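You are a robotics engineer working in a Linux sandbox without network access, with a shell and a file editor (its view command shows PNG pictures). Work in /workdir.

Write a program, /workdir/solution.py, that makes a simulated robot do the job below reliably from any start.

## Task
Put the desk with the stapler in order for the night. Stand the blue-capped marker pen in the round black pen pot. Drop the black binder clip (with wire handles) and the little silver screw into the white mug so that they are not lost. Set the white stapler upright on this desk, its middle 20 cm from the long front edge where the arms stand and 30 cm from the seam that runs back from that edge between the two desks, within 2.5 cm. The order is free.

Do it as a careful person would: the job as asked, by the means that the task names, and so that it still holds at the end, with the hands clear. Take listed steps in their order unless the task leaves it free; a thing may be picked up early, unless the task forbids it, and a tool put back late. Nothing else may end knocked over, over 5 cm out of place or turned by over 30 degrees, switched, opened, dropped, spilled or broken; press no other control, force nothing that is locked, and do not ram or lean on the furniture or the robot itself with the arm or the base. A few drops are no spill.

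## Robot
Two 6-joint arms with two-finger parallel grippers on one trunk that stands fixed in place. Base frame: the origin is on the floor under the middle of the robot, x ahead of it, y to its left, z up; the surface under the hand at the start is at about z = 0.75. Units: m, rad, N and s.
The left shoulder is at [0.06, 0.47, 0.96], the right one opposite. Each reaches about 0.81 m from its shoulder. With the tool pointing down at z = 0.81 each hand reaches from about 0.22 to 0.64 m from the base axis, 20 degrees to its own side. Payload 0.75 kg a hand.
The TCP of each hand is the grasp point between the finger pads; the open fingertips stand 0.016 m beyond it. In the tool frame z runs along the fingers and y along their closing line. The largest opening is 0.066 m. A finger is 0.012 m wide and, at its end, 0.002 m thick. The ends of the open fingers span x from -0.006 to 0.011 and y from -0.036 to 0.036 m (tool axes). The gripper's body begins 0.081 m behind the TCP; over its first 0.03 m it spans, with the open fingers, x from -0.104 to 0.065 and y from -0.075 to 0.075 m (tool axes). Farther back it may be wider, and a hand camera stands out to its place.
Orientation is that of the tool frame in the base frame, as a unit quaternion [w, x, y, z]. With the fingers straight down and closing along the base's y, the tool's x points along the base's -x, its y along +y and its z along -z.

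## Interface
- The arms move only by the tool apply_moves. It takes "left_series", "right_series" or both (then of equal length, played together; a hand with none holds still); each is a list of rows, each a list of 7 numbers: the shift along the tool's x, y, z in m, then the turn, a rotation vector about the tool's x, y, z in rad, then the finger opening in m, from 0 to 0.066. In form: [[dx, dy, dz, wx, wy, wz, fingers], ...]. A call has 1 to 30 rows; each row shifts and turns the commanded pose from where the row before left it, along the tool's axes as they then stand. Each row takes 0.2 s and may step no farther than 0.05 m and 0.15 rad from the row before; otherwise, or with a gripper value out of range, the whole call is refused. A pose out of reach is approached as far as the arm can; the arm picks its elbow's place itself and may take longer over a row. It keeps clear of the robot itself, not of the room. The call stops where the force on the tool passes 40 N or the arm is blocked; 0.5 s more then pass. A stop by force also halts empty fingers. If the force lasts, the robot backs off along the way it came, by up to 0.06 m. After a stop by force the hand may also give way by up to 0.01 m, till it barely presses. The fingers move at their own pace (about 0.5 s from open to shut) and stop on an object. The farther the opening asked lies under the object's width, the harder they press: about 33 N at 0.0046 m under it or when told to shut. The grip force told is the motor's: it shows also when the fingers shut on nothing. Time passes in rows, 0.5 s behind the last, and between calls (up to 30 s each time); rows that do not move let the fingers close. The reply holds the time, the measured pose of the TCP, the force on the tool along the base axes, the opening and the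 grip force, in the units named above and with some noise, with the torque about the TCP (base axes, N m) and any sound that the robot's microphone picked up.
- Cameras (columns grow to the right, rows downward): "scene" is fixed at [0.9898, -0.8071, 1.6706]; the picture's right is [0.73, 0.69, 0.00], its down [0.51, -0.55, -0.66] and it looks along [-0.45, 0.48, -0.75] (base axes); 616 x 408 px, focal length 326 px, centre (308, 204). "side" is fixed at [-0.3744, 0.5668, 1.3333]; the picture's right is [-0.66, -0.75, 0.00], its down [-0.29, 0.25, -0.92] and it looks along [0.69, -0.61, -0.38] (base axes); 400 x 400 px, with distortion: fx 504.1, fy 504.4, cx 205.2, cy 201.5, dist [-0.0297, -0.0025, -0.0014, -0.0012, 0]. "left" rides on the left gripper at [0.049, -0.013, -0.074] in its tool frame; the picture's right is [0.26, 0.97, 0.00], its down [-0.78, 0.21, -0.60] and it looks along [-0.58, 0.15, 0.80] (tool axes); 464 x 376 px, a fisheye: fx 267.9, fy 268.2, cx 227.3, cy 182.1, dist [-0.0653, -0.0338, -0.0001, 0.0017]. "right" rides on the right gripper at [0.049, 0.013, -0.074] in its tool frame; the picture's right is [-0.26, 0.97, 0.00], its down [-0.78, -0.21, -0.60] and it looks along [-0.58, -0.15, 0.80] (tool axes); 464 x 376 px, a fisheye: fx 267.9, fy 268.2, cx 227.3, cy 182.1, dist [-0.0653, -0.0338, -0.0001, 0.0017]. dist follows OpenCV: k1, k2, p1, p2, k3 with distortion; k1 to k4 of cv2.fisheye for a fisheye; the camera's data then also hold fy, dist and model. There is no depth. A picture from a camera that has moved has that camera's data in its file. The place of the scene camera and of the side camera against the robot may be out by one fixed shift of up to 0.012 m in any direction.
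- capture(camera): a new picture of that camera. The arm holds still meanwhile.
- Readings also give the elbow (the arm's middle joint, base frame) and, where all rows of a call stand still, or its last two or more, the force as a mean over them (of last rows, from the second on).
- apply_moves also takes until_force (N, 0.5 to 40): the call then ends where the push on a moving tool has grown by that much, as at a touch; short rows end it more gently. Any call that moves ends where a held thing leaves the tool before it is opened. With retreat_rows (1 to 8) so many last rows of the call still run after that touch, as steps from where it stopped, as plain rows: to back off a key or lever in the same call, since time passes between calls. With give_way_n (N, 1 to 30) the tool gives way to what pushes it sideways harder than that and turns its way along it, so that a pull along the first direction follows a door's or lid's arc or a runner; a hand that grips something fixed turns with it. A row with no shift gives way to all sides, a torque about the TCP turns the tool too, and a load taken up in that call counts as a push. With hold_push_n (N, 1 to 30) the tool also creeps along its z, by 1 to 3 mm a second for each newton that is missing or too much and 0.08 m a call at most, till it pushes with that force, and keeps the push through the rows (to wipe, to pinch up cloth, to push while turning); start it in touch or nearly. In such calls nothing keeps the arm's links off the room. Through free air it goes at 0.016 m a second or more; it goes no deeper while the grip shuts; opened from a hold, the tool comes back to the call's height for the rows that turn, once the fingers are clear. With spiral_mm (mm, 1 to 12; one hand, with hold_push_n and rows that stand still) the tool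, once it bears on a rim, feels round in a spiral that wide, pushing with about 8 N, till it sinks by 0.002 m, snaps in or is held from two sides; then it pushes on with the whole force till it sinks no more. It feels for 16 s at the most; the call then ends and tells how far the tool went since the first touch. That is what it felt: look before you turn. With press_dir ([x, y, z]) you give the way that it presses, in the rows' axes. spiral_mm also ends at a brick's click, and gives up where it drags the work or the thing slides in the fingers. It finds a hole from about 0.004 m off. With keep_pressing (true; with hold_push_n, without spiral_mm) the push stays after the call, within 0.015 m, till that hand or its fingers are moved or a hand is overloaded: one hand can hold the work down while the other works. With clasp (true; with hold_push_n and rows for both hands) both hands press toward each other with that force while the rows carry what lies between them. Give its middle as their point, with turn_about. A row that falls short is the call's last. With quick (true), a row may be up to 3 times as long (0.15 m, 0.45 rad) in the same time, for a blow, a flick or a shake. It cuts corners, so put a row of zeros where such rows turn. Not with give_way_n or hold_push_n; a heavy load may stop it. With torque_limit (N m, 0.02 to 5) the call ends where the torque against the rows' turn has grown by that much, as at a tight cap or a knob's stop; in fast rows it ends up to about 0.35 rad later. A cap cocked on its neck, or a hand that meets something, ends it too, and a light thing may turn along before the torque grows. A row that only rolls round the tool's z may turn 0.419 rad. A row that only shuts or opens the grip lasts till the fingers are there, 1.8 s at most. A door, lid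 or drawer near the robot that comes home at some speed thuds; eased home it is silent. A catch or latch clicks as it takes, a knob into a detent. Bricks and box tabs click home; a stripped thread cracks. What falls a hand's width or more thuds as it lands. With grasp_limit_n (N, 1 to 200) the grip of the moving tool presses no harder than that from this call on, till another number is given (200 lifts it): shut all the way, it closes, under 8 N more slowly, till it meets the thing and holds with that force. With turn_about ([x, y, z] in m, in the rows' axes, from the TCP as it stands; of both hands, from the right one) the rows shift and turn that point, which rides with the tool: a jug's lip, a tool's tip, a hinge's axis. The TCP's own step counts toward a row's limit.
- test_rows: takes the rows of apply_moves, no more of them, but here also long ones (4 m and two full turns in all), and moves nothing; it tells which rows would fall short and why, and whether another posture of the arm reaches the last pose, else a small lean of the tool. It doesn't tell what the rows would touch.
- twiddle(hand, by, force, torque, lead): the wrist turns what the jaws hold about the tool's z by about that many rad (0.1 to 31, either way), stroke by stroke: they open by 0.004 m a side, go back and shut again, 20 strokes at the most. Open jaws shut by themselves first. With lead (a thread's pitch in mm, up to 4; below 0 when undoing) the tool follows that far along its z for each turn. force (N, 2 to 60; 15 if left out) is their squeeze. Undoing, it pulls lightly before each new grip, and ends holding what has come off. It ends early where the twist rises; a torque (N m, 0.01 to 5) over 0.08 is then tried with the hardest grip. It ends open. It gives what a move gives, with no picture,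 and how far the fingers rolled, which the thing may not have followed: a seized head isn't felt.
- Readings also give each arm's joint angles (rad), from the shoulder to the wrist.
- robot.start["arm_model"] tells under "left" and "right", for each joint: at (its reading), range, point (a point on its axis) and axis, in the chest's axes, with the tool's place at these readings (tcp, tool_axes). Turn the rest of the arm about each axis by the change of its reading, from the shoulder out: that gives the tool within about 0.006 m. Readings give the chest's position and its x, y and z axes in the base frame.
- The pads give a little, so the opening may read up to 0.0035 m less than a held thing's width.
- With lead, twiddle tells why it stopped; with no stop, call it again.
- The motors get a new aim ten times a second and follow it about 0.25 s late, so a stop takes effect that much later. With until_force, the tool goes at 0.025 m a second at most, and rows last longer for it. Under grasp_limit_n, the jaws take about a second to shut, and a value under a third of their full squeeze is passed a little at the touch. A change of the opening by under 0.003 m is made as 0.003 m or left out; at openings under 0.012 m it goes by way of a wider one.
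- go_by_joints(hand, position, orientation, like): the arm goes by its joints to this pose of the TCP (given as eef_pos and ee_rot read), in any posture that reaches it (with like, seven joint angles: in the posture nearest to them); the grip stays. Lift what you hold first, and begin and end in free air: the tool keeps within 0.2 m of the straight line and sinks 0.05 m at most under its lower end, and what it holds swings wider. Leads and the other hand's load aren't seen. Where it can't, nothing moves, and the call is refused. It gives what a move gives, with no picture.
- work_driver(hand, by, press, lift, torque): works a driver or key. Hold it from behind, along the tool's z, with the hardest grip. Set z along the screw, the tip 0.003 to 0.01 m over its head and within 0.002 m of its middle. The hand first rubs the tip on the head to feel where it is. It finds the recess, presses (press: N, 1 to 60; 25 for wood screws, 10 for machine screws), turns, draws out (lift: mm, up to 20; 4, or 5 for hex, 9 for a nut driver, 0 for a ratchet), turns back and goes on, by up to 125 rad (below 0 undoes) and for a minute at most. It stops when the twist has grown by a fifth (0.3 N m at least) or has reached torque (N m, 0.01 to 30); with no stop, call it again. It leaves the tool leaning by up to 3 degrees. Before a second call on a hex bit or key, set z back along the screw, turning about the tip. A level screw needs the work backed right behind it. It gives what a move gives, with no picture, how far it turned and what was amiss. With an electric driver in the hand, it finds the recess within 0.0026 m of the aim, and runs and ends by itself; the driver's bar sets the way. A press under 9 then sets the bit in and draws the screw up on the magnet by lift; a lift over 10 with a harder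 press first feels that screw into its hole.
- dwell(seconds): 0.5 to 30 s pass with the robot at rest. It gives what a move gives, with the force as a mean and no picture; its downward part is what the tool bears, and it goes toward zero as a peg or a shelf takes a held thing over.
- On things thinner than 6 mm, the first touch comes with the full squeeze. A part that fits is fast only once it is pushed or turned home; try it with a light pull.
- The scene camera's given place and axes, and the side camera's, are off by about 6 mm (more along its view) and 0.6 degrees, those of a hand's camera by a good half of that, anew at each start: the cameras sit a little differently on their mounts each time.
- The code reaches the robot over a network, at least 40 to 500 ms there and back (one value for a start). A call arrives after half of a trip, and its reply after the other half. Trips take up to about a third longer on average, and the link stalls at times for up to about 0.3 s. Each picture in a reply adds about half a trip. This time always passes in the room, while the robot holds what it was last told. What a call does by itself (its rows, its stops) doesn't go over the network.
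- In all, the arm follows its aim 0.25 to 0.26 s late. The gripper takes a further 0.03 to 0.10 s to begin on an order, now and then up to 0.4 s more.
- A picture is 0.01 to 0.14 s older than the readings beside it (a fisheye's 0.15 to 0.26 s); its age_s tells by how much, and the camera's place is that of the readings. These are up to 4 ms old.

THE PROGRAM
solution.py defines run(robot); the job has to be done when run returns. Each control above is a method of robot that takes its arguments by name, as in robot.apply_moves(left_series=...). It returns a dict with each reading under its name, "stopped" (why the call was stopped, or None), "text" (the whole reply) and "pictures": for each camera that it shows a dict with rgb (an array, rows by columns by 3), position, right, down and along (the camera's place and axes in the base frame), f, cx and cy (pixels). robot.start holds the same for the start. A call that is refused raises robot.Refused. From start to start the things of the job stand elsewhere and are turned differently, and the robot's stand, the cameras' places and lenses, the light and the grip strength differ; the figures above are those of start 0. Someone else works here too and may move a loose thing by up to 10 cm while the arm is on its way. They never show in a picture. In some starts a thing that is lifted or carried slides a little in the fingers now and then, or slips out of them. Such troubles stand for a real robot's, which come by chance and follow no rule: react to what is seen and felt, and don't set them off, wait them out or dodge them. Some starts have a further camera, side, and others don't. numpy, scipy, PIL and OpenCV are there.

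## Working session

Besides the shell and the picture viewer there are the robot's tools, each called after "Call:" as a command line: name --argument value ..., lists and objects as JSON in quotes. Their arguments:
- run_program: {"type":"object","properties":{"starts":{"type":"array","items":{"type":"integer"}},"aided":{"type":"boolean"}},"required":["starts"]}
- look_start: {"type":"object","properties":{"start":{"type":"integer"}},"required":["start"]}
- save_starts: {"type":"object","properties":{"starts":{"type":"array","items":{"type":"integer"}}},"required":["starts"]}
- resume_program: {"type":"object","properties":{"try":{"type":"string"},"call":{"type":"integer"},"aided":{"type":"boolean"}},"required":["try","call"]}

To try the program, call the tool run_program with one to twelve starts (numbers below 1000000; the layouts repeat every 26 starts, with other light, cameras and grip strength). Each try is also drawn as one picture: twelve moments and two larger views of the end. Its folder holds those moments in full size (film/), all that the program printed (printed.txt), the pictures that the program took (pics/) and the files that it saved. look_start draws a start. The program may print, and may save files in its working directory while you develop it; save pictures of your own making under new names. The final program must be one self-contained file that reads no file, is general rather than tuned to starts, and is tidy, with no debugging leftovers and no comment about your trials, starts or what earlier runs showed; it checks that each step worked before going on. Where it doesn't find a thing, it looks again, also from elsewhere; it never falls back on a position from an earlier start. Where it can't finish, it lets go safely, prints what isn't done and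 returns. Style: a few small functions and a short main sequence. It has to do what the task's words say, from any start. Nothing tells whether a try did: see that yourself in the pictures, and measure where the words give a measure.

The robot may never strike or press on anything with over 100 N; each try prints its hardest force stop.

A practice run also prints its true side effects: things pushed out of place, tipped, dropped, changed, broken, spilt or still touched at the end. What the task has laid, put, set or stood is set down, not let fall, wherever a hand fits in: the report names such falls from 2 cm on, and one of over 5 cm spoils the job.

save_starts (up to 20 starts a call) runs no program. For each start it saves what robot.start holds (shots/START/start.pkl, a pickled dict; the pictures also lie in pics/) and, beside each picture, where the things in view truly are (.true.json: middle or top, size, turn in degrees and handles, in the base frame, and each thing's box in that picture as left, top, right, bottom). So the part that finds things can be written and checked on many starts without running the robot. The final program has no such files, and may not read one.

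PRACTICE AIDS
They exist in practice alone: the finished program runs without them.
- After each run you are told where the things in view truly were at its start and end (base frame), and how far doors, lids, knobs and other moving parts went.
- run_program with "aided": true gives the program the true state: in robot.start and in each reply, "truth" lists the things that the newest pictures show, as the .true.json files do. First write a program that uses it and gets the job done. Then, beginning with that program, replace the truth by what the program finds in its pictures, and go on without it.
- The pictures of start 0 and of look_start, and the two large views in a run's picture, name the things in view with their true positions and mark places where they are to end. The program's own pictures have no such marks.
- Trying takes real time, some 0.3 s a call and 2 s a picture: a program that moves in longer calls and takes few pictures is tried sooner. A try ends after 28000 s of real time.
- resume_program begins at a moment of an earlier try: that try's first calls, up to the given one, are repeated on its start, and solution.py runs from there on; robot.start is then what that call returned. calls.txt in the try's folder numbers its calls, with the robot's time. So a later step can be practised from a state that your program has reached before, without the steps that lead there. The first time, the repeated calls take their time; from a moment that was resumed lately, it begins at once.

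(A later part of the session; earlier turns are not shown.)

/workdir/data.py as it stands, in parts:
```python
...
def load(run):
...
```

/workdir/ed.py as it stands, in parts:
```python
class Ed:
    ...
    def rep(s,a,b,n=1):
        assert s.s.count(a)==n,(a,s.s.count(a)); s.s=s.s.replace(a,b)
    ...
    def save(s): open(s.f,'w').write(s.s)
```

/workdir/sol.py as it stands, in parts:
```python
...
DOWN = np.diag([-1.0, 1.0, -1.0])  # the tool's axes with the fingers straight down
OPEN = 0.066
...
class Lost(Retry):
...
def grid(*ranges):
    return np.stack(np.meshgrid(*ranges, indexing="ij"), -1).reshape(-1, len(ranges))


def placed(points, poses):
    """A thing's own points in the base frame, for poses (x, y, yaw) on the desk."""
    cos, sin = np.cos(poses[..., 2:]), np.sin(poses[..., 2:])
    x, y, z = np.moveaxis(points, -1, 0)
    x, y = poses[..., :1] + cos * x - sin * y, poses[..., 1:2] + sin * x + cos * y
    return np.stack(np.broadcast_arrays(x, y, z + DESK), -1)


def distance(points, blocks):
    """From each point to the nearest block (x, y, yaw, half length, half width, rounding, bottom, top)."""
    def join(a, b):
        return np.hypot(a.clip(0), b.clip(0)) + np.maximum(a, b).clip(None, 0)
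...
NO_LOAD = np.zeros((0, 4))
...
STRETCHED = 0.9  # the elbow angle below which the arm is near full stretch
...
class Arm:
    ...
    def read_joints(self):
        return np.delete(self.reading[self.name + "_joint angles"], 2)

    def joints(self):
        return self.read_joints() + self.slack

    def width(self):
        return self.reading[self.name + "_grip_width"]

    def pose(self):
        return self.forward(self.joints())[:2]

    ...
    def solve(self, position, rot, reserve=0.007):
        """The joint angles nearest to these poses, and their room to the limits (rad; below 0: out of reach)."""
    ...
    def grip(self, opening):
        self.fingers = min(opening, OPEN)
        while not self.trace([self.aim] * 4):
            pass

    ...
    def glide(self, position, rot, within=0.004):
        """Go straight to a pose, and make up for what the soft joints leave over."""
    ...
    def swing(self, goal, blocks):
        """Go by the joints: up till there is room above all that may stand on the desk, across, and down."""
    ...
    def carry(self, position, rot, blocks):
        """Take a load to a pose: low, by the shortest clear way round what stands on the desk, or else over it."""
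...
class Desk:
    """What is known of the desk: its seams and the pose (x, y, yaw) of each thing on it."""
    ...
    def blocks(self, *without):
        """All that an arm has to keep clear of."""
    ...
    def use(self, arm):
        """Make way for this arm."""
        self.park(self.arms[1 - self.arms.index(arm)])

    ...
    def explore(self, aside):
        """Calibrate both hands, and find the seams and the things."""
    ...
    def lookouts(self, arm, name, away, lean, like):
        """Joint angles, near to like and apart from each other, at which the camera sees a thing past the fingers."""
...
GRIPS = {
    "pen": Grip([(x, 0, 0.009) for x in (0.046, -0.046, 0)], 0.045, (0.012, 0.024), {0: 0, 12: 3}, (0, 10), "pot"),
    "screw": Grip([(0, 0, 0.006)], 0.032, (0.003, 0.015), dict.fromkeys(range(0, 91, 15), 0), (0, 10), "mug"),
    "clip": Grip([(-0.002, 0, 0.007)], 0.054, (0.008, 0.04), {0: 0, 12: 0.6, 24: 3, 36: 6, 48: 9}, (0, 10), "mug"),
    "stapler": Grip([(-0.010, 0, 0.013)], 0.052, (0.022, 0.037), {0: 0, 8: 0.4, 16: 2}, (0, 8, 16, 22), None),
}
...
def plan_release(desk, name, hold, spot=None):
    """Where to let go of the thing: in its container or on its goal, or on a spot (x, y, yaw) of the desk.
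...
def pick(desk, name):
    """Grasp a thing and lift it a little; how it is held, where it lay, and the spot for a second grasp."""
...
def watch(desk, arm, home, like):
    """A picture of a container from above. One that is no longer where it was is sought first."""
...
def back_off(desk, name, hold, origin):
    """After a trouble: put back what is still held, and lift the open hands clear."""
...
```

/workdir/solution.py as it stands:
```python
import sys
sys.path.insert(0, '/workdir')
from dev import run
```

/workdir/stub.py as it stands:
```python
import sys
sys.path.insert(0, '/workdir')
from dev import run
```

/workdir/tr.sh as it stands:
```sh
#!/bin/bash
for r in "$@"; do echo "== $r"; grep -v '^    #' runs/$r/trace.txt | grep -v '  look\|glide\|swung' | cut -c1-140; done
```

```bash
cd /workdir && ls runs/024_start39 runs/024_start39/film | head -40; sed -n 160,170p runs/024_start39/calls.txt | cut -c1-200; ./tr.sh 023_start40 022_start14 | grep -i "screw\|==\|RETRY" | head -50; grep -n "grasp_limit" *.py | head
```

```text
runs/024_start39:
calls.pkl
calls.txt
film
film.png
pics
printed.txt
solution.py
trace.txt
views.pkl

runs/024_start39/film:
00_0s.png
01_61s.png
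02_94s.png
03_135s.png
04_188s.png
05_261s.png
06_342s.png
07_494s.png
08_729s.png
09_901s.png
10_1070s.png
11_1273s.png
160 218.5 s apply_moves
161 219.6 s apply_moves
162 221.1 s apply_moves
163 222.6 s apply_moves
164 223.9 s go_by_joints
165 225.9 s go_by_joints
166 227.6 s apply_moves
167 228.9 s apply_moves
168 230.1 s go_by_joints
169 230.3 s capture
170 232.1 s go_by_joints
== 023_start40
  find screw 0 12 -> (332,91) 0 deg score 0.81 next 0.51 err (-5,-2) 0
RETRY in swing the left arm was stopped: stopped in row 8 (left hand): the force on the tool passed its limit at 40 N (the readings are from
  find screw 13 12 -> (339,94) 0 deg score 0.76 next 0.57 err (2,1) 0
PLAN screw left cost 0.06 point (0,0,6) tilt 0 roll 0 (343,96,767) None
  find screw 34 1 -> (328,92) 0 deg score 0.68  err (-9,-1) 0
  find screw 35 1 -> (326,92) 0 deg score 0.55  err (-11,-1) 0
PICKED screw w 9.2
RETRY in swing the left arm was stopped: stopped (left hand): the held thing left the tool; the commanded pose is now the measured one
RETRY in put_in the left arm was stopped: stopped (left hand): the held thing left the tool; the commanded pose is now the measured one
  find screw 37 12 -> (494,114) 0 deg score 0.82 next 0.45 err (3,-1) 0
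PLAN screw left cost 0.23 point (0,0,6) tilt 8 roll 0 (488,114,767) None
  find screw 49 1 -> (491,110) 0 deg score 0.74  err (-0,-5) 0
  find screw 50 1 -> (490,109) 0 deg score 0.63  err (-1,-6) 0
PICKED screw w 10.9
PUT_IN screw None
PUT_AWAY screw True
RETRY in swing the left arm was stopped: stopped (left hand): the held thing left the tool; the commanded pose is now the measured one
RETRY in put_in the left arm was stopped: stopped (left hand): the held thing left the tool; the commanded pose is now the measured one
== 022_start14
  find screw 0 12 -> (330,90) 0 deg score 0.66 next 0.56 err (-7,-3) 0
RETRY in pick the pen is not where it was
  find screw 18 12 -> (330,89) 0 deg score 0.69 next 0.57 err (-7,-4) 0
PLAN screw left cost 0.06 point (0,0,6) tilt 0 roll 0 (335,90,767) None
  find screw 36 1 -> (326,93) 0 deg score 0.72  err (-11,-0) 0
  find screw 37 1 -> (326,93) 0 deg score 0.57  err (-11,0) 0
PICKED screw w 9.9
RETRY in swing the left arm was stopped: stopped (left hand): the held thing left the tool; the commanded pose is now the measured one
RETRY in put_in the left arm was stopped: stopped (left hand): the held thing left the tool; the commanded pose is now the measured one
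PUT_AWAY screw True
RETRY in swing the left arm was stopped: stopped (left hand): the force on the tool passed its limit at 40 N (the readings are from after th
RETRY in set_down the left arm was stopped: stopped (left hand): the force on the tool passed its limit at 40 N (the readings are from after
RETRY in set_down no room to set the stapler down
RETRY in swing the left arm was stopped: stopped (left hand): the force on the tool passed its limit at 40 N (the readings are from after th
RETRY in set_down the left arm was stopped: stopped (left hand): the force on the tool passed its limit at 40 N (the readings are from after
RETRY in set_down no room to set the stapler down
```

```bash
cd /workdir && cat > t60.py <<'E'
import pickle,sys,numpy as np
for run in sys.argv[1:]:
    C=pickle.load(open(f'runs/{run}/calls.pkl','rb'))
    for i,(n,name,k,r) in enumerate(C):
        if r['stopped'] and 'held' in r['stopped']:
            print(run,n,name,C[i-1][3]['clock'],r['clock'])
            for j in (i,i+1,i+2):
                print('   ',C[j][0],C[j][3]['clock'],[l for l in C[j][3]['text'].split('\n') if not l.startswith(('left_','right_','clock','chest','left joints','right joints'))])
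    S,V,L=pickle.load(open(f'runs/{run}/views.pkl','rb'))
    last={}
    for i,v in enumerate(V):
        for t in v['truth'] or []:
            p=np.array(t.get('middle',t.get('top',[0,0,0])))
            if t['name'] in ('furniture screw','binder clip','marker pen') and (t['name'] not in last or np.linalg.norm(p-last[t['name']])>0.01):
                print('  view',i,t['name'],p.round(3)); last[t['name']]=p
E
python3 t60.py 024_start39 023_start40 022_start14 024_start67
```

```text
024_start39 165 go_by_joints 223.9 225.9
    165 225.9 ['heard: thud', 'stopped (left hand): the held thing left the tool; the commanded pose is now the measured one']
    166 227.6 ['heard: thud, thud, thud, thud']
    167 228.9 []
  view 0 marker pen [0 0 0]
  view 0 furniture screw [0 0 0]
  view 0 binder clip [0 0 0]
023_start40 214 go_by_joints 342.8 344.3
    214 344.3 ['heard: thud', 'stops so far: 9, the hardest at 40 N', 'stopped (left hand): the held thing left the tool; the commanded pose is now the measured one']
    215 346.1 ['stops so far: 9, the hardest at 40 N']
    216 347.4 ['stops so far: 9, the hardest at 40 N']
023_start40 348 go_by_joints 535.8 537.4
    348 537.4 ['heard: thud', 'stops so far: 9, the hardest at 40 N', 'stopped (left hand): the held thing left the tool; the commanded pose is now the measured one']
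    349 539.2 ['stops so far: 9, the hardest at 40 N']
    350 540.6 ['stops so far: 9, the hardest at 40 N']
  view 0 marker pen [0 0 0]
  view 0 furniture screw [0 0 0]
  view 0 binder clip [0 0 0]
022_start14 230 go_by_joints 297.6 298.9
    230 298.9 ['heard: thud', 'stopped (left hand): the held thing left the tool; the commanded pose is now the measured one']
    231 300.4 []
    232 301.6 []
  view 0 marker pen [0 0 0]
  view 0 furniture screw [0 0 0]
  view 0 binder clip [0 0 0]
024_start67 77 apply_moves 129.9 132.0
    77 132.0 ['stopped in row 4 (right hand): the held thing left the tool; the commanded pose is now the measured one']
    78 133.4 []
    79 135.0 []
  view 0 marker pen [0 0 0]
  view 0 furniture screw [0 0 0]
  view 0 binder clip [0 0 0]
```

```bash
cd /workdir && cat devutil.py | head -40; python3 - <<'E'
import pickle
S,V,L=pickle.load(open('/workdir/runs/024_start39/views.pkl','rb'))
print(V[22]['truth'])
E
```

```text
import pickle, numpy as np
np.set_printoptions(suppress=True,linewidth=200,precision=3)
class FakeRobot:
    class Refused(Exception): pass
    def __init__(s,start): s.start=start
def truth_poses(T):
    def P(n,d=0,a=0):
        t=T[n]; y=np.radians(t['yaw'])+a; return np.array([t['centre'][0]+d*np.cos(y),t['centre'][1]+d*np.sin(y),y])
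    N=dict(pen=('marker pen',),pot=('pen pot',),screw=('furniture screw',),mug=('mug',-0.019),clip=('binder clip',-0.0165,np.pi/2),stapler=('stapler',))
    return {k:P(*v) for k,v in N.items() if v[0] in T}
[{'name': 'marker pen', 'centre': [0.444, -0.15, 0.822], 'size': [0.135, 0.02, 0.018], 'yaw': -7.0, 'tilt': 91, 'foot_top_z': [0.754, 0.889]}, {'name': 'pen pot', 'centre': [0.443, -0.15, 0.799], 'size': [0.08, 0.08, 0.098], 'yaw': 102.0, 'tilt': 0, 'foot_top_z': [0.75, 0.848]}, {'name': 'furniture screw', 'centre': [0.386, 0.254, 0.756], 'size': [0.013, 0.012, 0.012], 'yaw': 153.0, 'tilt': 11, 'foot_top_z': [0.749, 0.763]}, {'name': 'mug', 'centre': [0.638, 0.274, 0.797], 'size': [0.116, 0.078, 0.095], 'yaw': -33.0, 'tilt': 0, 'foot_top_z': [0.75, 0.845], 'handles': [[0.683, 0.245, 0.805]]}, {'name': 'binder clip', 'centre': [0.487, -0.058, 0.758], 'size': [0.032, 0.053, 0.017], 'yaw': 92.0, 'tilt': 0, 'foot_top_z': [0.75, 0.767]}, {'name': 'stapler', 'centre': [0.675, 0.124, 0.763], 'size': [0.117, 0.032, 0.026], 'yaw': -81.0, 'tilt': 0, 'foot_top_z': [0.75, 0.776]}, {'name': 'front right desk', 'top': [0.49, -0.2, 0.75], 'size': [1.16, 0.56], 'yaw': -90.0}, {'name': 'staple magazine', 'centre': [0.674, 0.126, 0.771], 'moves': 'turns', 'axis': [0.99, 0.17, 0.0], 'pivot': [0.667, 0.171, 0.77], 'now': -0.0, 'shut_open': [0.0, 6.0]}, {'name': 'stapler arm', 'centre': [0.675, 0.123, 0.792], 'handles': [[0.681, 0.088, 0.8]], 'moves': 'turns', 'axis': [0.99, 0.17, 0.0], 'pivot': [0.667, 0.171, 0.77], 'now': 0.0, 'shut_open': [0.0, 7.0]}, {'name': 'ball head thumb screw', 'centre': [0.746, 0.14, 0.768], 'handles': [[0.746, 0.141, 0.768]], 'moves': 'turns', 'axis': [0.0, -1.0, 0.0], 'pivot': [0.746, 0.131, 0.768], 'now': 0.0, 'shut_open': [0.0, 180.0]}, {'name': 'camera ball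 head', 'centre': [0.743, 0.111, 0.767], 'size': [0.035, 0.063, 0.035], 'yaw': -90.0, 'tilt': 0, 'foot_top_z': [0.75, 0.785]}, {'name': 'ball head camera plate', 'centre': [0.767, 0.092, 0.767], 'moves': 'turns', 'axis': [0.0, 0.0, 1.0], 'pivot': [0.767, 0.111, 0.767], 'now': -0.0, 'shut_open': [0.0, 120.0]}, {'name': 'phone stand', 'centre': [0.754, 0.009, 0.76], 'size': [0.057, 0.057, 0.021], 'yaw': -81.0, 'tilt': 0, 'foot_top_z': [0.75, 0.771]}, {'name': 'phone stand cradle', 'centre': [0.758, 0.012, 0.787], 'handles': [[0.762, 0.011, 0.808]], 'moves': 'turns', 'axis': [-0.16, 0.99, 0.0], 'pivot': [0.754, 0.009, 0.77], 'now': 0.0, 'shut_open': [0.0, 50.0]}]
```

View /workdir/runs/024_start39/film.png

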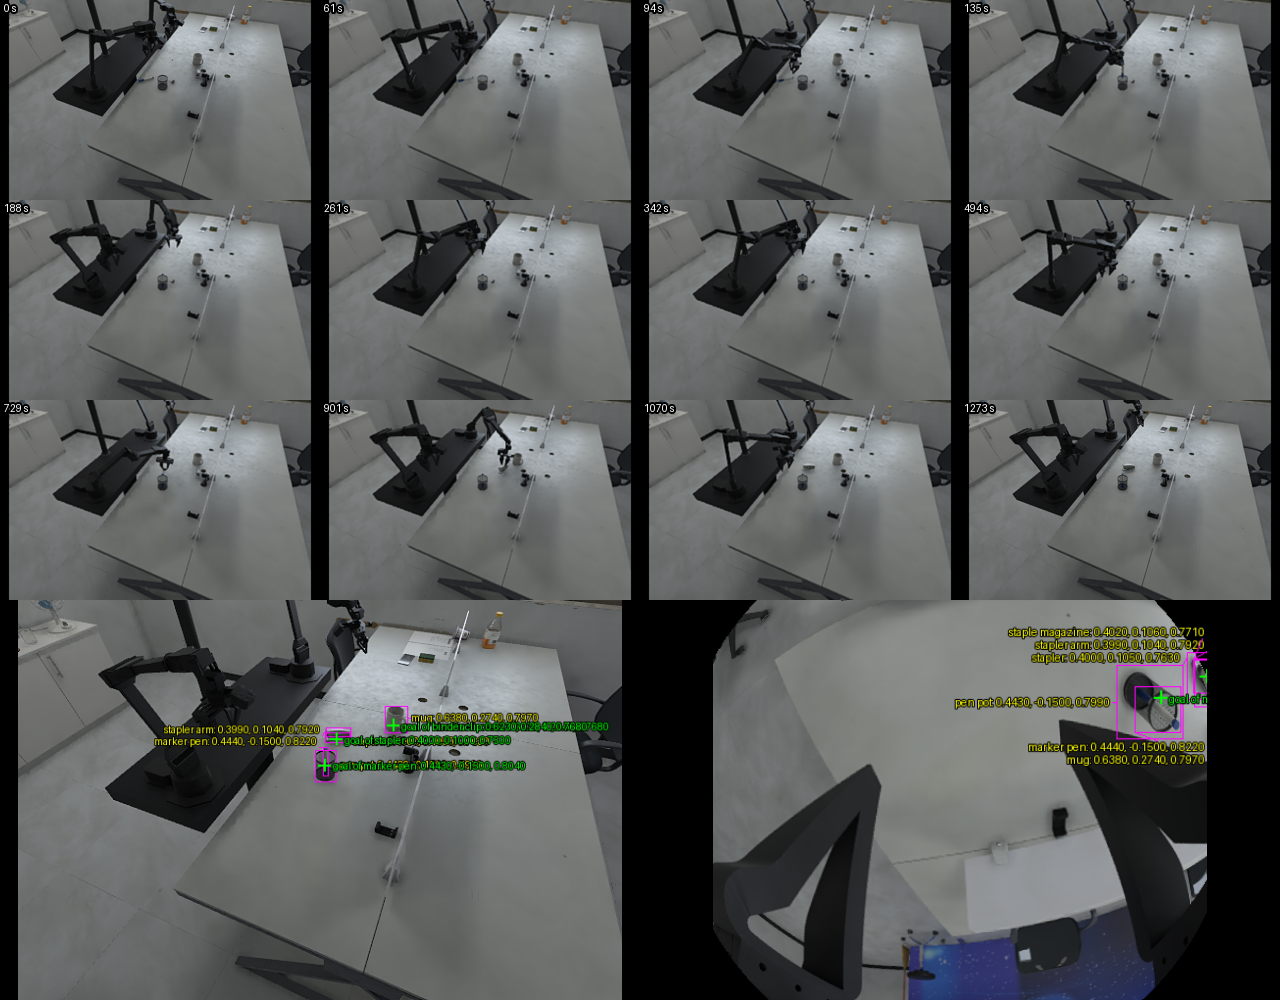

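```bash
cd /workdir && cat > t60.py <<'E'
import pickle,sys,glob,numpy as np
for f in sorted(glob.glob('runs/*/views.pkl')):
    try: S,V,L=pickle.load(open(f,'rb'))
    except Exception as e: continue
    last={}; ev=[]
    for i,v in enumerate(V):
        if not isinstance(v,dict): break
        for t in v.get('truth') or []:
            if t['name'] in ('furniture screw','binder clip','marker pen','mug','pen pot','stapler'):
                p=np.array(t['centre'])
                if t['name'] in last and np.linalg.norm(p-last[t['name']])>0.012:
                    home=last.get('pen pot' if 'pen' in t['name'] else 'mug')
                    inhome=t['name'] not in ('mug','pen pot') and np.linalg.norm((p-home)[:2])<0.05
                    if not inhome and p[2]<0.8 or t['name'] in ('mug','pen pot'): ev.append('%d:%s %.0fmm z%.0f'%(i,t['name'].split()[-1],1e3*np.linalg.norm((p-last[t['name']])[:2]),p[2]*1e3))
                last[t['name']]=p
    print(f.split('/')[1],len(V),'; '.join(ev)[:200])
E
python3 t60.py
```

```text
006_start1 54 
007_start1 50 17:pen 37mm z758; 36:stapler 258mm z793; 37:stapler 3mm z763
007_start2 50 37:stapler 4mm z763
007_start3 52 39:stapler 1mm z763
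008_start1 42 13:pen 97mm z758
008_start4 51 38:stapler 2mm z763
008_start5 47 
008_start6 52 17:pen 27mm z759; 39:stapler 4mm z763
010_start1 49 46:stapler 273mm z763
010_start9 49 46:stapler 265mm z763
013_start2 47 44:stapler 265mm z763
013_start5 33 30:stapler 269mm z763
014_start3 44 39:stapler 279mm z783; 40:stapler 2mm z763
014_start6 44 39:stapler 278mm z791; 40:stapler 1mm z763
014_start7 44 39:stapler 266mm z785; 40:stapler 2mm z763
015_start0 43 13:mug 98mm z797; 40:stapler 297mm z763
015_start12 55 52:stapler 300mm z763
016_start11 39 36:stapler 280mm z763
016_start27 54 16:pen 93mm z759; 51:stapler 272mm z763
016_start28 55 36:stapler 40mm z763; 52:stapler 295mm z763
016_start35 39 36:stapler 268mm z763
016_start36 39 36:stapler 298mm z763
016_start38 39 36:stapler 289mm z763
017_start52 54 16:pen 53mm z758; 51:stapler 291mm z763
017_start53 54 16:pen 93mm z760; 51:stapler 272mm z763
017_start54 39 36:stapler 263mm z763
017_start55 39 36:stapler 270mm z763
017_start56 54 51:stapler 282mm z763
017_start57 54 28:clip 84mm z758; 51:stapler 274mm z763
017_start58 39 36:stapler 278mm z763
017_start59 39 36:stapler 262mm z763
017_start60 39 36:stapler 291mm z763
017_start62 39 36:stapler 289mm z763
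018_start63 54 51:stapler 276mm z763
019_start105 68 42:clip 81mm z758; 65:stapler 276mm z763
019_start61 39 36:stapler 262mm z763
019_start80 39 36:stapler 269mm z763
019_start82 39 36:stapler 281mm z763
019_start84 54 13:mug 52mm z797; 51:stapler 267mm z763
019_start90 39 36:stapler 291mm z763
020_start104 70 28:clip 64mm z758; 67:stapler 297mm z763
020_start136 39 36:stapler 277mm z763
020_start137 39 36:stapler 265mm z763
020_start139 39 36:stapler 270mm z763
020_start141 39 36:stapler 275mm z763
020_start142 39 36:stapler 285mm z763
022_start14 85 16:pen 68mm z758; 39:screw 112mm z754; 82:stapler 256mm z763
022_start15 177 107:stapler 267mm z763
023_start14 66 63:stapler 257mm z763
023_start15 54 51:stapler 273mm z763
023_start40 82 36:screw 156mm z754; 57:clip 21mm z758; 79:stapler 259mm z763
023_start41 54 51:stapler 272mm z763
024_start106 39 36:stapler 268mm z763
024_start39 171 23:screw 1532mm z6; 97:clip 136mm z758; 107:stapler 276mm z763
024_start66 85 16:pen 56mm z759; 38:screw 51mm z755; 66:stapler 38mm z763; 82:stapler 230mm z763
024_start67 69 31:pen 63mm z760; 66:stapler 271mm z763
```

```bash
cd /workdir && cat > drop.py <<'E'
"""Practice experiment: how far does the screw travel when it falls from various heights?"""
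import numpy as np, sol
from sol import *
def where(robot):
    for cam in ('scene','left'):
        for t in robot.capture(camera=cam).get('truth') or []:
            if t['name']=='furniture screw': return np.array(t['centre']),t['tilt']
    return None,None
def run(robot):
    desk=Desk(robot); desk.explore(0); arm=desk.arms[0]
    spots=grid(np.arange(0.36,0.5,0.02),np.arange(0.05,0.4,0.02),[0.])
    room=distance(placed(np.zeros((1,3)),spots)[:,0],desk.blocks('screw')); spot=spots[room.argmax()]
    print('spot',spot,room.max())
    for h in [0.02,0.12,0.02,0.06,0.12,0.17]*3:
        try:
            hold,origin,_=pick(desk,'screw'); arm=hold.arm
            p,rot=arm.pose(); w=arm.width()
            arm.carry(np.r_[spot[:2],p[2]],rot,desk.blocks()); arm.glide(np.r_[spot[:2],0.767+h],rot)
            p=arm.pose()[0]; arm.load=NO_LOAD; arm.grip(0.03); arm.grip(OPEN)
            arm.swing(arm.solve(np.r_[spot[:2],1.0],DOWN)[0],desk.blocks())
            c,tilt=where(robot)
            if c is None: print('h',h,'lost'); return
            print('h %.2f w %.1f travel %.0f tilt %d'%(h,w*1e3,1e3*np.linalg.norm((c-p)[:2]),tilt))
        except Retry as e:
            print(str(e)[:90]); back_off(desk,'screw',None,None); arm.swing(arm.solve(np.r_[spot[:2],1.0],DOWN)[0],desk.blocks()); c,tilt=where(robot)
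            if c is None: print('lost'); return
        if c[2]<0.7: return
        desk.at['screw']=np.r_[c[:2],0]
E
printf "import sys\nsys.path.insert(0, '/workdir')\nfrom drop import run\n" > solution.py; cp sol.py sol_v9.py
```

```text
(no output)
```

Call:
run_program --starts '[132,158]' --aided true

```text
start 132: the program ran to its end; ended at 1040 s after 780 calls; force stops 0; side effects: none; picture: runs/025_start132/film.png
truly, at the start (base frame, m): marker pen middle [0.288, -0.008, 0.759], turned 173.0 degrees; pen pot middle [0.471, -0.045, 0.799], turned -115.0 degrees; furniture screw middle [0.34, 0.217, 0.756], turned 18.0 degrees; mug middle [0.475, 0.374, 0.797], turned 43.0 degrees; binder clip middle [0.604, 0.079, 0.758], turned -160.0 degrees; stapler middle [0.667, 0.193, 0.763], turned -81.0 degrees; front right desk top [0.49, -0.15, 0.75], turned -90.0 degrees; stapler arm middle [0.667, 0.192, 0.792], turned to 0.0 degrees (shut 0.0, open 7.0)
truly, at the end (base frame, m): marker pen middle [0.288, -0.008, 0.759], turned 173.0 degrees; pen pot middle [0.471, -0.045, 0.799], turned -115.0 degrees; furniture screw middle [0.362, 0.172, 0.754], turned 34.0 degrees; mug middle [0.42, 0.357, 0.797], turned 45.0 degrees; binder clip middle [0.604, 0.079, 0.758], turned -160.0 degrees; stapler middle [0.667, 0.193, 0.763], turned -81.0 degrees; front right desk top [0.49, -0.15, 0.75], turned -90.0 degrees; stapler arm middle [0.667, 0.192, 0.792], turned to 0.0 degrees (shut 0.0, open 7.0); camera ball head middle [0.743, 0.161, 0.767], turned -90.0 degrees; ball head thumb screw middle [0.746, 0.19, 0.768], turned to 0.0 degrees (shut 0.0, open 180.0)
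truly, parts that move: stapler arm turns from 0 (shut) to 7 (open) degrees: 0 at the start, 0 to 0 on the way, 0 at the end; staple magazine turns from 0 (shut) to 6 (open) degrees: -0 at the start, -0 to -0 on the way, -0 at the end; ball head thumb screw turns from 0 (shut) to 180 (open) degrees: 0 at the start, 0 to 0 on the way, 0 at the end; ball head camera plate turns from 0 (shut) to 120 (open) degrees: -0 at the start, -0 to -0 on the way, -0 at the end; phone stand cradle turns from 0 (shut) to 50 (open) degrees: 0 at the start, 0 to 0 on the way, 0 at the end; clamp jaw slides from 0 (shut) to 32 (open) mm: -0 at the start, -0 to -0 on the way, -0 at the end
spot [0.36 0.17 0.  ] 0.17452696920129923
h 0.02 w 11.4 travel 17 tilt 98
h 0.12 w 10.9 travel 5 tilt 99
h 0.02 w 9.9 travel 33 tilt 112
h 0.06 w 11.2 travel 48 tilt 112
h 0.12 w 11.2 travel 27 tilt 112
h 0.17 w 10.9 travel 2 tilt 113
h 0.02 w 4.7 travel 15 tilt 112
h 0.12 w 10.9 travel 18 tilt 101
h 0.02 w 10.4 travel 9 tilt 97
h 0.06 w 10.4 travel 64 tilt 135
h 0.12 w 11.4 travel 43 tilt 112
h 0.17 w 10.9 travel 8 tilt 92
h 0.02 w 10.9 travel 5 tilt 11
h 0.12 w 11.4 travel 5 tilt 11
h 0.02 w 11.2 travel 17 tilt 126
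h 0.06 w 10.4 travel 51 tilt 112
h 0.12 w 10.7 travel 159 tilt 99
h 0.17 w 11.4 travel 5 tilt 99

start 158: the program ran to its end; ended at 1138 s after 765 calls; force stops 0; side effects: none; picture: runs/025_start158/film.png
truly, at the start (base frame, m): marker pen middle [0.288, -0.008, 0.759], turned 173.0 degrees; pen pot middle [0.471, -0.045, 0.799], turned -115.0 degrees; furniture screw middle [0.34, 0.217, 0.756], turned 18.0 degrees; mug middle [0.475, 0.374, 0.797], turned 43.0 degrees; binder clip middle [0.604, 0.079, 0.758], turned -160.0 degrees; stapler middle [0.667, 0.193, 0.763], turned -81.0 degrees; front right desk top [0.49, -0.15, 0.75], turned -90.0 degrees
truly, at the end (base frame, m): marker pen middle [0.288, -0.008, 0.759], turned 173.0 degrees; pen pot middle [0.471, -0.045, 0.799], turned -115.0 degrees; furniture screw middle [0.488, 0.183, 0.754], turned -85.0 degrees; mug middle [0.475, 0.374, 0.797], turned 43.0 degrees; binder clip middle [0.604, 0.079, 0.758], turned -160.0 degrees; stapler middle [0.667, 0.193, 0.763], turned -81.0 degrees; front right desk top [0.49, -0.15, 0.75], turned -90.0 degrees; stapler arm middle [0.667, 0.192, 0.792], turned to 0.0 degrees (shut 0.0, open 7.0); staple magazine middle [0.666, 0.195, 0.771], turned to -0.0 degrees (shut 0.0, open 6.0); camera ball head middle [0.743, 0.161, 0.767], turned -90.0 degrees
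truly, parts that move: stapler arm turns from 0 (shut) to 7 (open) degrees: 0 at the start, 0 to 0 on the way, 0 at the end; staple magazine turns from 0 (shut) to 6 (open) degrees: -0 at the start, -0 to -0 on the way, -0 at the end; ball head thumb screw turns from 0 (shut) to 180 (open) degrees: 0 at the start, 0 to 0 on the way, 0 at the end; ball head camera plate turns from 0 (shut) to 120 (open) degrees: -0 at the start, -0 to -0 on the way, -0 at the end; phone stand cradle turns from 0 (shut) to 50 (open) degrees: 0 at the start, 0 to 0 on the way, 0 at the end; clamp jaw slides from 0 (shut) to 32 (open) mm: -0 at the start, -0 to -0 on the way, -0 at the end
spot [0.36 0.17 0.  ] 0.17479386411864073
h 0.02 w 11.3 travel 25 tilt 92
h 0.12 w 11.0 travel 4 tilt 92
h 0.02 w 9.9 travel 8 tilt 126
h 0.06 w 9.9 travel 137 tilt 113
h 0.12 w 4.9 travel 4 tilt 112
h 0.17 w 11.3 travel 35 tilt 112
h 0.02 w 11.0 travel 33 tilt 41
h 0.12 w 11.6 travel 69 tilt 113
h 0.02 w 11.0 travel 8 tilt 112
h 0.06 w 10.7 travel 93 tilt 126
h 0.12 w 10.4 travel 85 tilt 98
h 0.17 w 8.4 travel 49 tilt 100
h 0.02 w 9.9 travel 25 tilt 112
h 0.12 w 11.0 travel 3 tilt 112
h 0.02 w 11.0 travel 4 tilt 112
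h 0.06 w 4.6 travel 54 tilt 113
h 0.12 w 11.0 travel 4 tilt 112
h 0.17 w 4.6 travel 129 tilt 112
```

```bash
cd /workdir && ./tr.sh 024_start66 | sed -n 14,90p; grep -n "force on the tool" runs/024_start66/trace.txt | cut -c1-110
```

```text
seam (815)
  find pot 14 1 -> (637,-33) 0 deg score 0.52  err (0,8) 0
PLAN pen right cost 0.39 point (-46,0,9) tilt -24 roll 0 (324,-61,770) None
  find pen 15 1 -> (288,-43) 149 deg score 0.75  err (-0,-3) -0
  feel False off (0,0,-0) herr (-0)
  find pen 16 1 -> (279,-37) 164 deg score 0.10  err (-63,-11) 16
RETRY in pick the pen is not where it was
BACKED OFF
  find pot 17 1 -> (638,-32) 0 deg score 0.56  err (1,9) 0
  find pot 18 12 -> (635,-41) 0 deg score 0.35 next 0.12 err (-2,-0) 0
  find mug 18 12 -> (529,256) 0 deg score 0.84 next 0.38 err (1,-0) 0
handle -8 -7.0
  find stapler 18 12 -> (665,101) 279 deg score 0.87 next 0.44 err (-1,-2) 0
  find pen 18 12 -> (339,-25) 148 deg score 0.82 next 0.54 err (-3,1) 0
  find clip 18 12 -> (576,160) 326 deg score 0.76 next 0.38 err (-0,-3) 1
  find screw 18 12 -> (334,91) 0 deg score 0.77 next 0.53 err (-3,-2) 0
PLAN pen right cost 0.39 point (-46,0,9) tilt -24 roll 0 (377,-49,770) None
  find pen 30 1 -> (341,-28) 148 deg score 0.68  err (-1,-2) -0
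  feel False off (-0,0,2) herr (-0)
  find pen 31 1 -> (342,-30) 147 deg score 0.61  err (-0,-4) -1
  feel True off (2,2,13) herr (-0)
PICKED pen w 15.7
  find pot 32 1 -> (638,-35) 0 deg score 0.57  err (1,6) 0
  gauge (-2,0,-1) tip 1
  feel True off (1,2,22) herr (3)
  floor True
PUT_IN pen None
  find pot 34 1 -> (638,-33) 0 deg score 0.53  err (1,8) 0
  new 361
PUT_AWAY pen True
  find mug 35 1 -> (528,250) 0 deg score 0.89  err (0,-6) 0
PLAN screw left cost 0.06 point (0,0,6) tilt 0 roll 0 (338,92,767) None
  find screw 36 1 -> (326,91) 0 deg score 0.67  err (-11,-2) 0
  feel False off (1,-1,-0) herr (-1)
  find screw 37 1 -> (325,92) 0 deg score 0.56  err (-12,-1) 0
  feel True off (0,-0,13) herr (-1)
RETRY in pick the screw is not in the fingers (opening 0.000 m)
BACKED OFF
  find mug 38 1 -> (528,250) 0 deg score 0.89  err (0,-7) 0
  find pot 39 12 -> (636,-42) 0 deg score 0.33 next 0.13 err (-1,-1) 0
  find mug 39 12 -> (530,255) 0 deg score 0.84 next 0.34 err (2,-1) 0
handle -8 -7.0
  find stapler 39 12 -> (667,101) 279 deg score 0.85 next 0.48 err (1,-2) -0
  find clip 39 12 -> (577,160) 326 deg score 0.75 next 0.44 err (1,-3) 1
  find screw 39 12 -> (380,71) 0 deg score 0.77 next 0.42 err (-4,-1) 0
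PLAN screw left cost 0.11 point (0,0,6) tilt 0 roll 0 (383,66,767) None
  find screw 51 1 -> (374,70) 0 deg score 0.62  err (-10,-2) 0
  feel False off (-0,0,-0) herr (2)
  find screw 52 1 -> (374,72) 0 deg score 0.63  err (-10,-0) 0
  feel True off (0,-1,16) herr (2)
PICKED screw w 11.3
  find mug 53 1 -> (528,248) 0 deg score 0.89  err (0,-8) 0
  feel False off (-0,0,-1) herr (2)
  floor True
PUT_IN screw None
  find mug 55 1 -> (529,250) 0 deg score 0.89  err (1,-6) 0
  new 120
PUT_AWAY screw True
  find mug 56 1 -> (529,249) 0 deg score 0.89  err (0,-7) 0
PLAN clip left cost 2.81 point (-2,0,7) tilt -8 roll 0 (579,160,768) None
  find clip 57 1 -> (572,156) 324 deg score 0.84  err (-4,-8) -1
  feel False off (-0,1,-2) herr (2)
  find clip 58 1 -> (572,156) 323 deg score 0.84  err (-5,-8) -2
  feel True off (2,-1,17) herr (2)
PICKED clip w 31.0
  find mug 59 1 -> (529,249) 0 deg score 0.89  err (1,-7) 0
  feel False off (-0,0,-1) herr (2)
  floor True
PUT_IN clip None
  find mug 61 1 -> (529,249) 0 deg score 0.89  err (1,-7) 0
  new 1241
PUT_AWAY clip True
  find stapler 62 3 -> (661,92) 280 deg score 0.87 next 0.52 err (-5,-11) 1
PLAN stapler left cost 6.32 point (-10,0,13) tilt -32 roll 22 (656,101,778) None
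  feel False off (-1,-1,-1) herr (2)
  feel True off (2,-2,18) herr (2)
PICKED stapler w 31.6
829:    #427 t642 go_by l n1 d(0,0,0) p (648,100,812) F (-20,12,-1) w 31.6 stopped (left hand): the force on t
830:    #428 t644 go_by l n1 d(0,0,0) p (638,107,805) F (-17,10,-1) w 31.6 stopped (left hand): the force on t
831:    #429 t645 go_by l n1 d(0,0,0) p (629,115,801) F (-16,10,-0) w 31.6 stopped (left hand): the force on t
832:    #430 t646 go_by l n1 d(0,0,0) p (624,119,799) F (-16,10,-2) w 31.6 stopped (left hand): the force on t
833:    #431 t648 go_by l n1 d(0,0,0) p (620,121,803) F (-14,8,-3) w 31.6 stopped (left hand): the force on th
834:RETRY in swing the left arm was stopped: stopped (left hand): the force on the tool passed its limit at 40
835:RETRY in set_down the left arm was stopped: stopped (left hand): the force on the tool passed its limit at
955:    #499 t769 apply l n2 d(-9,13,-23) p (631,124,802) F (0,-0,1) w 51.9 stopped in row 2 (left hand): the 
956:    #500 t770 apply l n2 d(-11,21,-32) p (633,122,815) F (-5,4,2) w 51.9 stopped in row 2 (left hand): the
998:    #520 t796 apply l n10 d(-19,-44,-92) p (617,122,809) F (-28,18,0) w 31.3 stopped in row 3 (left hand):
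999:    #521 t798 apply l n8 d(-20,-32,-88) p (607,122,812) F (-27,18,2) w 31.3 stopped in row 3 (left hand): 
```

```bash
cd /workdir && sed -n 820,1040p runs/024_start66/trace.txt | grep -v "# miss" | cut -c1-120 | awk 'NR<42 || /PLAN|find|stopped|PICKED|SET|swung|RETRY/' | head -70
```

```text
  feel True off (2,-2,18) herr (2)
    #424 t638 apply l n2 d(-17,21,-26) p (657,95,782) F (31,-19,-10) w 51.9  
  glide off (1,-1,3)
    #425 t639 apply l n3 d(0,0,0) p (657,96,784) F (32,-20,-2) w 31.6  
    #426 t641 apply l n2 d(-16,15,-23) p (655,97,803) F (-2,2,-11) w 31.6  
  glide off (-1,1,-1)
PICKED stapler w 31.6
    #427 t642 go_by l n1 d(0,0,0) p (648,100,812) F (-20,12,-1) w 31.6 stopped (left hand): the force on the tool passed
    #428 t644 go_by l n1 d(0,0,0) p (638,107,805) F (-17,10,-1) w 31.6 stopped (left hand): the force on the tool passed
    #429 t645 go_by l n1 d(0,0,0) p (629,115,801) F (-16,10,-0) w 31.6 stopped (left hand): the force on the tool passed
    #430 t646 go_by l n1 d(0,0,0) p (624,119,799) F (-16,10,-2) w 31.6 stopped (left hand): the force on the tool passed
    #431 t648 go_by l n1 d(0,0,0) p (620,121,803) F (-14,8,-3) w 31.6 stopped (left hand): the force on the tool passed 
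RETRY in swing the left arm was stopped: stopped (left hand): the force on the tool passed its limit at 40 N (the readin
RETRY in set_down the left arm was stopped: stopped (left hand): the force on the tool passed its limit at 40 N (the rea
RETRY in set_down no room to set the stapler down
    #432 t649 apply l n2 d(-0,-1,3) p (621,119,806) F (-17,10,0) w 31.6  left joints allow a turn about the tool's z of:
    #433 t650 apply l n2 d(5,-1,5) p (624,119,807) F (0,-1,4) w 31.6  left joints allow a turn about the tool's z of: [2
    #434 t652 apply l n4 d(2,-4,4) p (624,118,802) F (2,-1,4) w 31.6  left joints allow a turn about the tool's z of: [2
    #435 t654 apply l n4 d(4,-3,4) p (623,120,797) F (7,-5,3) w 31.6  left joints allow a turn about the tool's z of: [2
    #436 t655 apply l n4 d(-1,-6,5) p (622,118,794) F (6,-3,5) w 31.6  left joints allow a turn about the tool's z of: [
    #437 t657 apply l n4 d(5,-1,5) p (622,119,789) F (6,-5,4) w 31.6  left joints allow a turn about the tool's z of: [2
    #438 t659 apply l n4 d(2,-2,5) p (624,120,785) F (2,-2,7) w 31.0  left joints allow a turn about the tool's z of: [2
    #439 t660 apply l n2 d(-11,15,-16) p (623,120,786) F (-19,10,-2) w 31.0  left joints allow a turn about the tool's z
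  feel True off (3,-1,36) herr (0)
    #440 t661 apply l n3 d(0,0,0) p (625,120,789) F (-18,10,-1) w 42.9  left joints allow a turn about the tool's z of: 
    #441 t664 apply l n8 d(-41,52,-96) p (629,118,885) F (-0,-0,-8) w 42.9  left joints allow a turn about the tool's z 
    #442 t665 apply l n3 d(0,0,0) p (629,118,886) F (8,-4,-6) w 65.8  left joints allow a turn about the tool's z of: [2
    #443 t667 apply r n3 d(0,0,0) p (278,-480,1133) F (0,2,-1) w 65.5  right joints allow a turn about the tool's z of: 
BACKED OFF
    #444 t668 go_by l n1 d(0,0,0) p (624,122,928) F (-3,2,-9) w 65.8  
    #445 t670 go_by l n1 d(0,0,0) p (285,360,1040) F (13,-8,4) w 65.8  
  swung to (281,359,1038)
  look 66 left
    #447 t673 go_by l n1 d(0,0,0) p (393,199,1036) F (-18,13,-10) w 65.8  
  swung to (390,200,1040)
  look 67 left
    #449 t675 go_by l n1 d(0,0,0) p (479,383,1043) F (-23,8,-9) w 65.8  
  swung to (480,380,1040)
  look 68 left
    #451 t677 go_by l n1 d(0,0,0) p (483,301,1045) F (24,-15,8) w 65.8  
  swung to (480,300,1038)
  swung to (400,400,1042)
  swung to (389,120,1039)
  swung to (284,483,1133)
  swung to (280,-361,1041)
  swung to (390,-200,1040)
  swung to (481,-380,1040)
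  swung to (480,-299,1038)
  swung to (400,-399,1040)
  swung to (390,-120,1039)
  find pot 66 12 -> (635,-42) 0 deg score 0.34 next 0.14 err (-2,-1) 0
  find mug 66 12 -> (530,255) 0 deg score 0.85 next 0.33 err (2,-2) 0
  find stapler 66 12 -> (636,125) 285 deg score 0.80 next 0.48 err (-1,-3) 0
  swung to (283,-476,1136)
  swung to (589,251,982)
  swung to (511,138,990)
  swung to (526,253,961)
  find stapler 78 3 -> (631,120) 287 deg score 0.92 next 0.37 err (-6,-8) 2
PLAN stapler left cost 3.93 point (-10,0,13) tilt -16 roll 16 (627,127,776) None
  swung to (596,144,857)
    #499 t769 apply l n2 d(-9,13,-23) p (631,124,802) F (0,-0,1) w 51.9 stopped in row 2 (left hand): the force on the t
    #500 t770 apply l n2 d(-11,21,-32) p (633,122,815) F (-5,4,2) w 51.9 stopped in row 2 (left hand): the force on the 
PICKED stapler w 31.3
    #520 t796 apply l n10 d(-19,-44,-92) p (617,122,809) F (-28,18,0) w 31.3 stopped in row 3 (left hand): the force on 
    #521 t798 apply l n8 d(-20,-32,-88) p (607,122,812) F (-27,18,2) w 31.3 stopped in row 3 (left hand): the force on t
SET_DOWN stapler None
  swung to (395,175,1008)
```

```bash
cd /workdir && cat ed.py && cat > e15.py <<'E'
from ed import Ed
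e=Ed()
e.rep('''        self.reading, stopped = reply, reply["stopped"]
        self.aim, self.stalls = (self.read_joints(), self.stalls + 1) if stopped else (aim, 0)
        if stopped and not ("force" in stopped and self.joints()[2] < STRETCHED and self.stalls < 5):
''','''        before, self.reading, stopped = self.pose()[0], reply, reply["stopped"]
        stall = 1 if np.linalg.norm(self.pose()[0] - before) < 0.005 else 0.4
        self.aim, self.stalls = (self.read_joints(), self.stalls + stall) if stopped else (aim, 0)
        if stopped and not ("force" in stopped and self.joints()[2] < STRETCHED and self.stalls < 5):
''')
e.rep('''def watch(desk, arm, home, like):
    """A picture of a container from above. One that is no longer where it was is sought first."""
    for _ in range(3):
        desk.use(arm)
        arm.swing(next(desk.lookouts(arm, home, 0.28, 0, like)), desk.blocks())
''','''def watch(desk, arm, home, like, exactly=False):
    """A picture of a container from above, at or near these joint angles. One that has moved is sought first."""
    for from_there in (exactly, False, False):
        desk.use(arm)
        arm.swing(like if from_there else next(desk.lookouts(arm, home, 0.28, 0, like)), desk.blocks())
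''')
e.rep('''    """Put the held thing into its container."""
    arm, home = hold.arm, GRIPS[name].home
    release = plan_release(desk, name, hold)
    for checked in (False, True):
        view = watch(desk, arm, home, arm.solve(release.stops[1], release.rot)[0] if release else arm.joints())
''','''    """Put the held thing into its container. The screw hides so little of it that it goes straight over the mouth."""
    arm, home = hold.arm, GRIPS[name].home
    release = plan_release(desk, name, hold)
    for checked in (False, True):
        above = arm.solve(release.stops[1], release.rot)[0] if release else arm.joints()
        view = watch(desk, arm, home, above, exactly=release and name == "screw" and not checked)
''')
e.save()
E
python3 e15.py && python3 -c "import sol" && awk 'length>120' sol.py; cp stub.py solution.py
```

```text
class Ed:
    def __init__(s,f='sol.py'): s.f=f; s.s=open(f).read()
    def rep(s,a,b,n=1):
        assert s.s.count(a)==n,(a,s.s.count(a)); s.s=s.s.replace(a,b)
    def between(s,a,b,new):
        assert s.s.count(a)==1,(a,s.s.count(a))
        i=s.s.index(a); j=s.s.index(b,i) if b else len(s.s); s.s=s.s[:i]+new+s.s[j:]
    def save(s): open(s.f,'w').write(s.s)
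```

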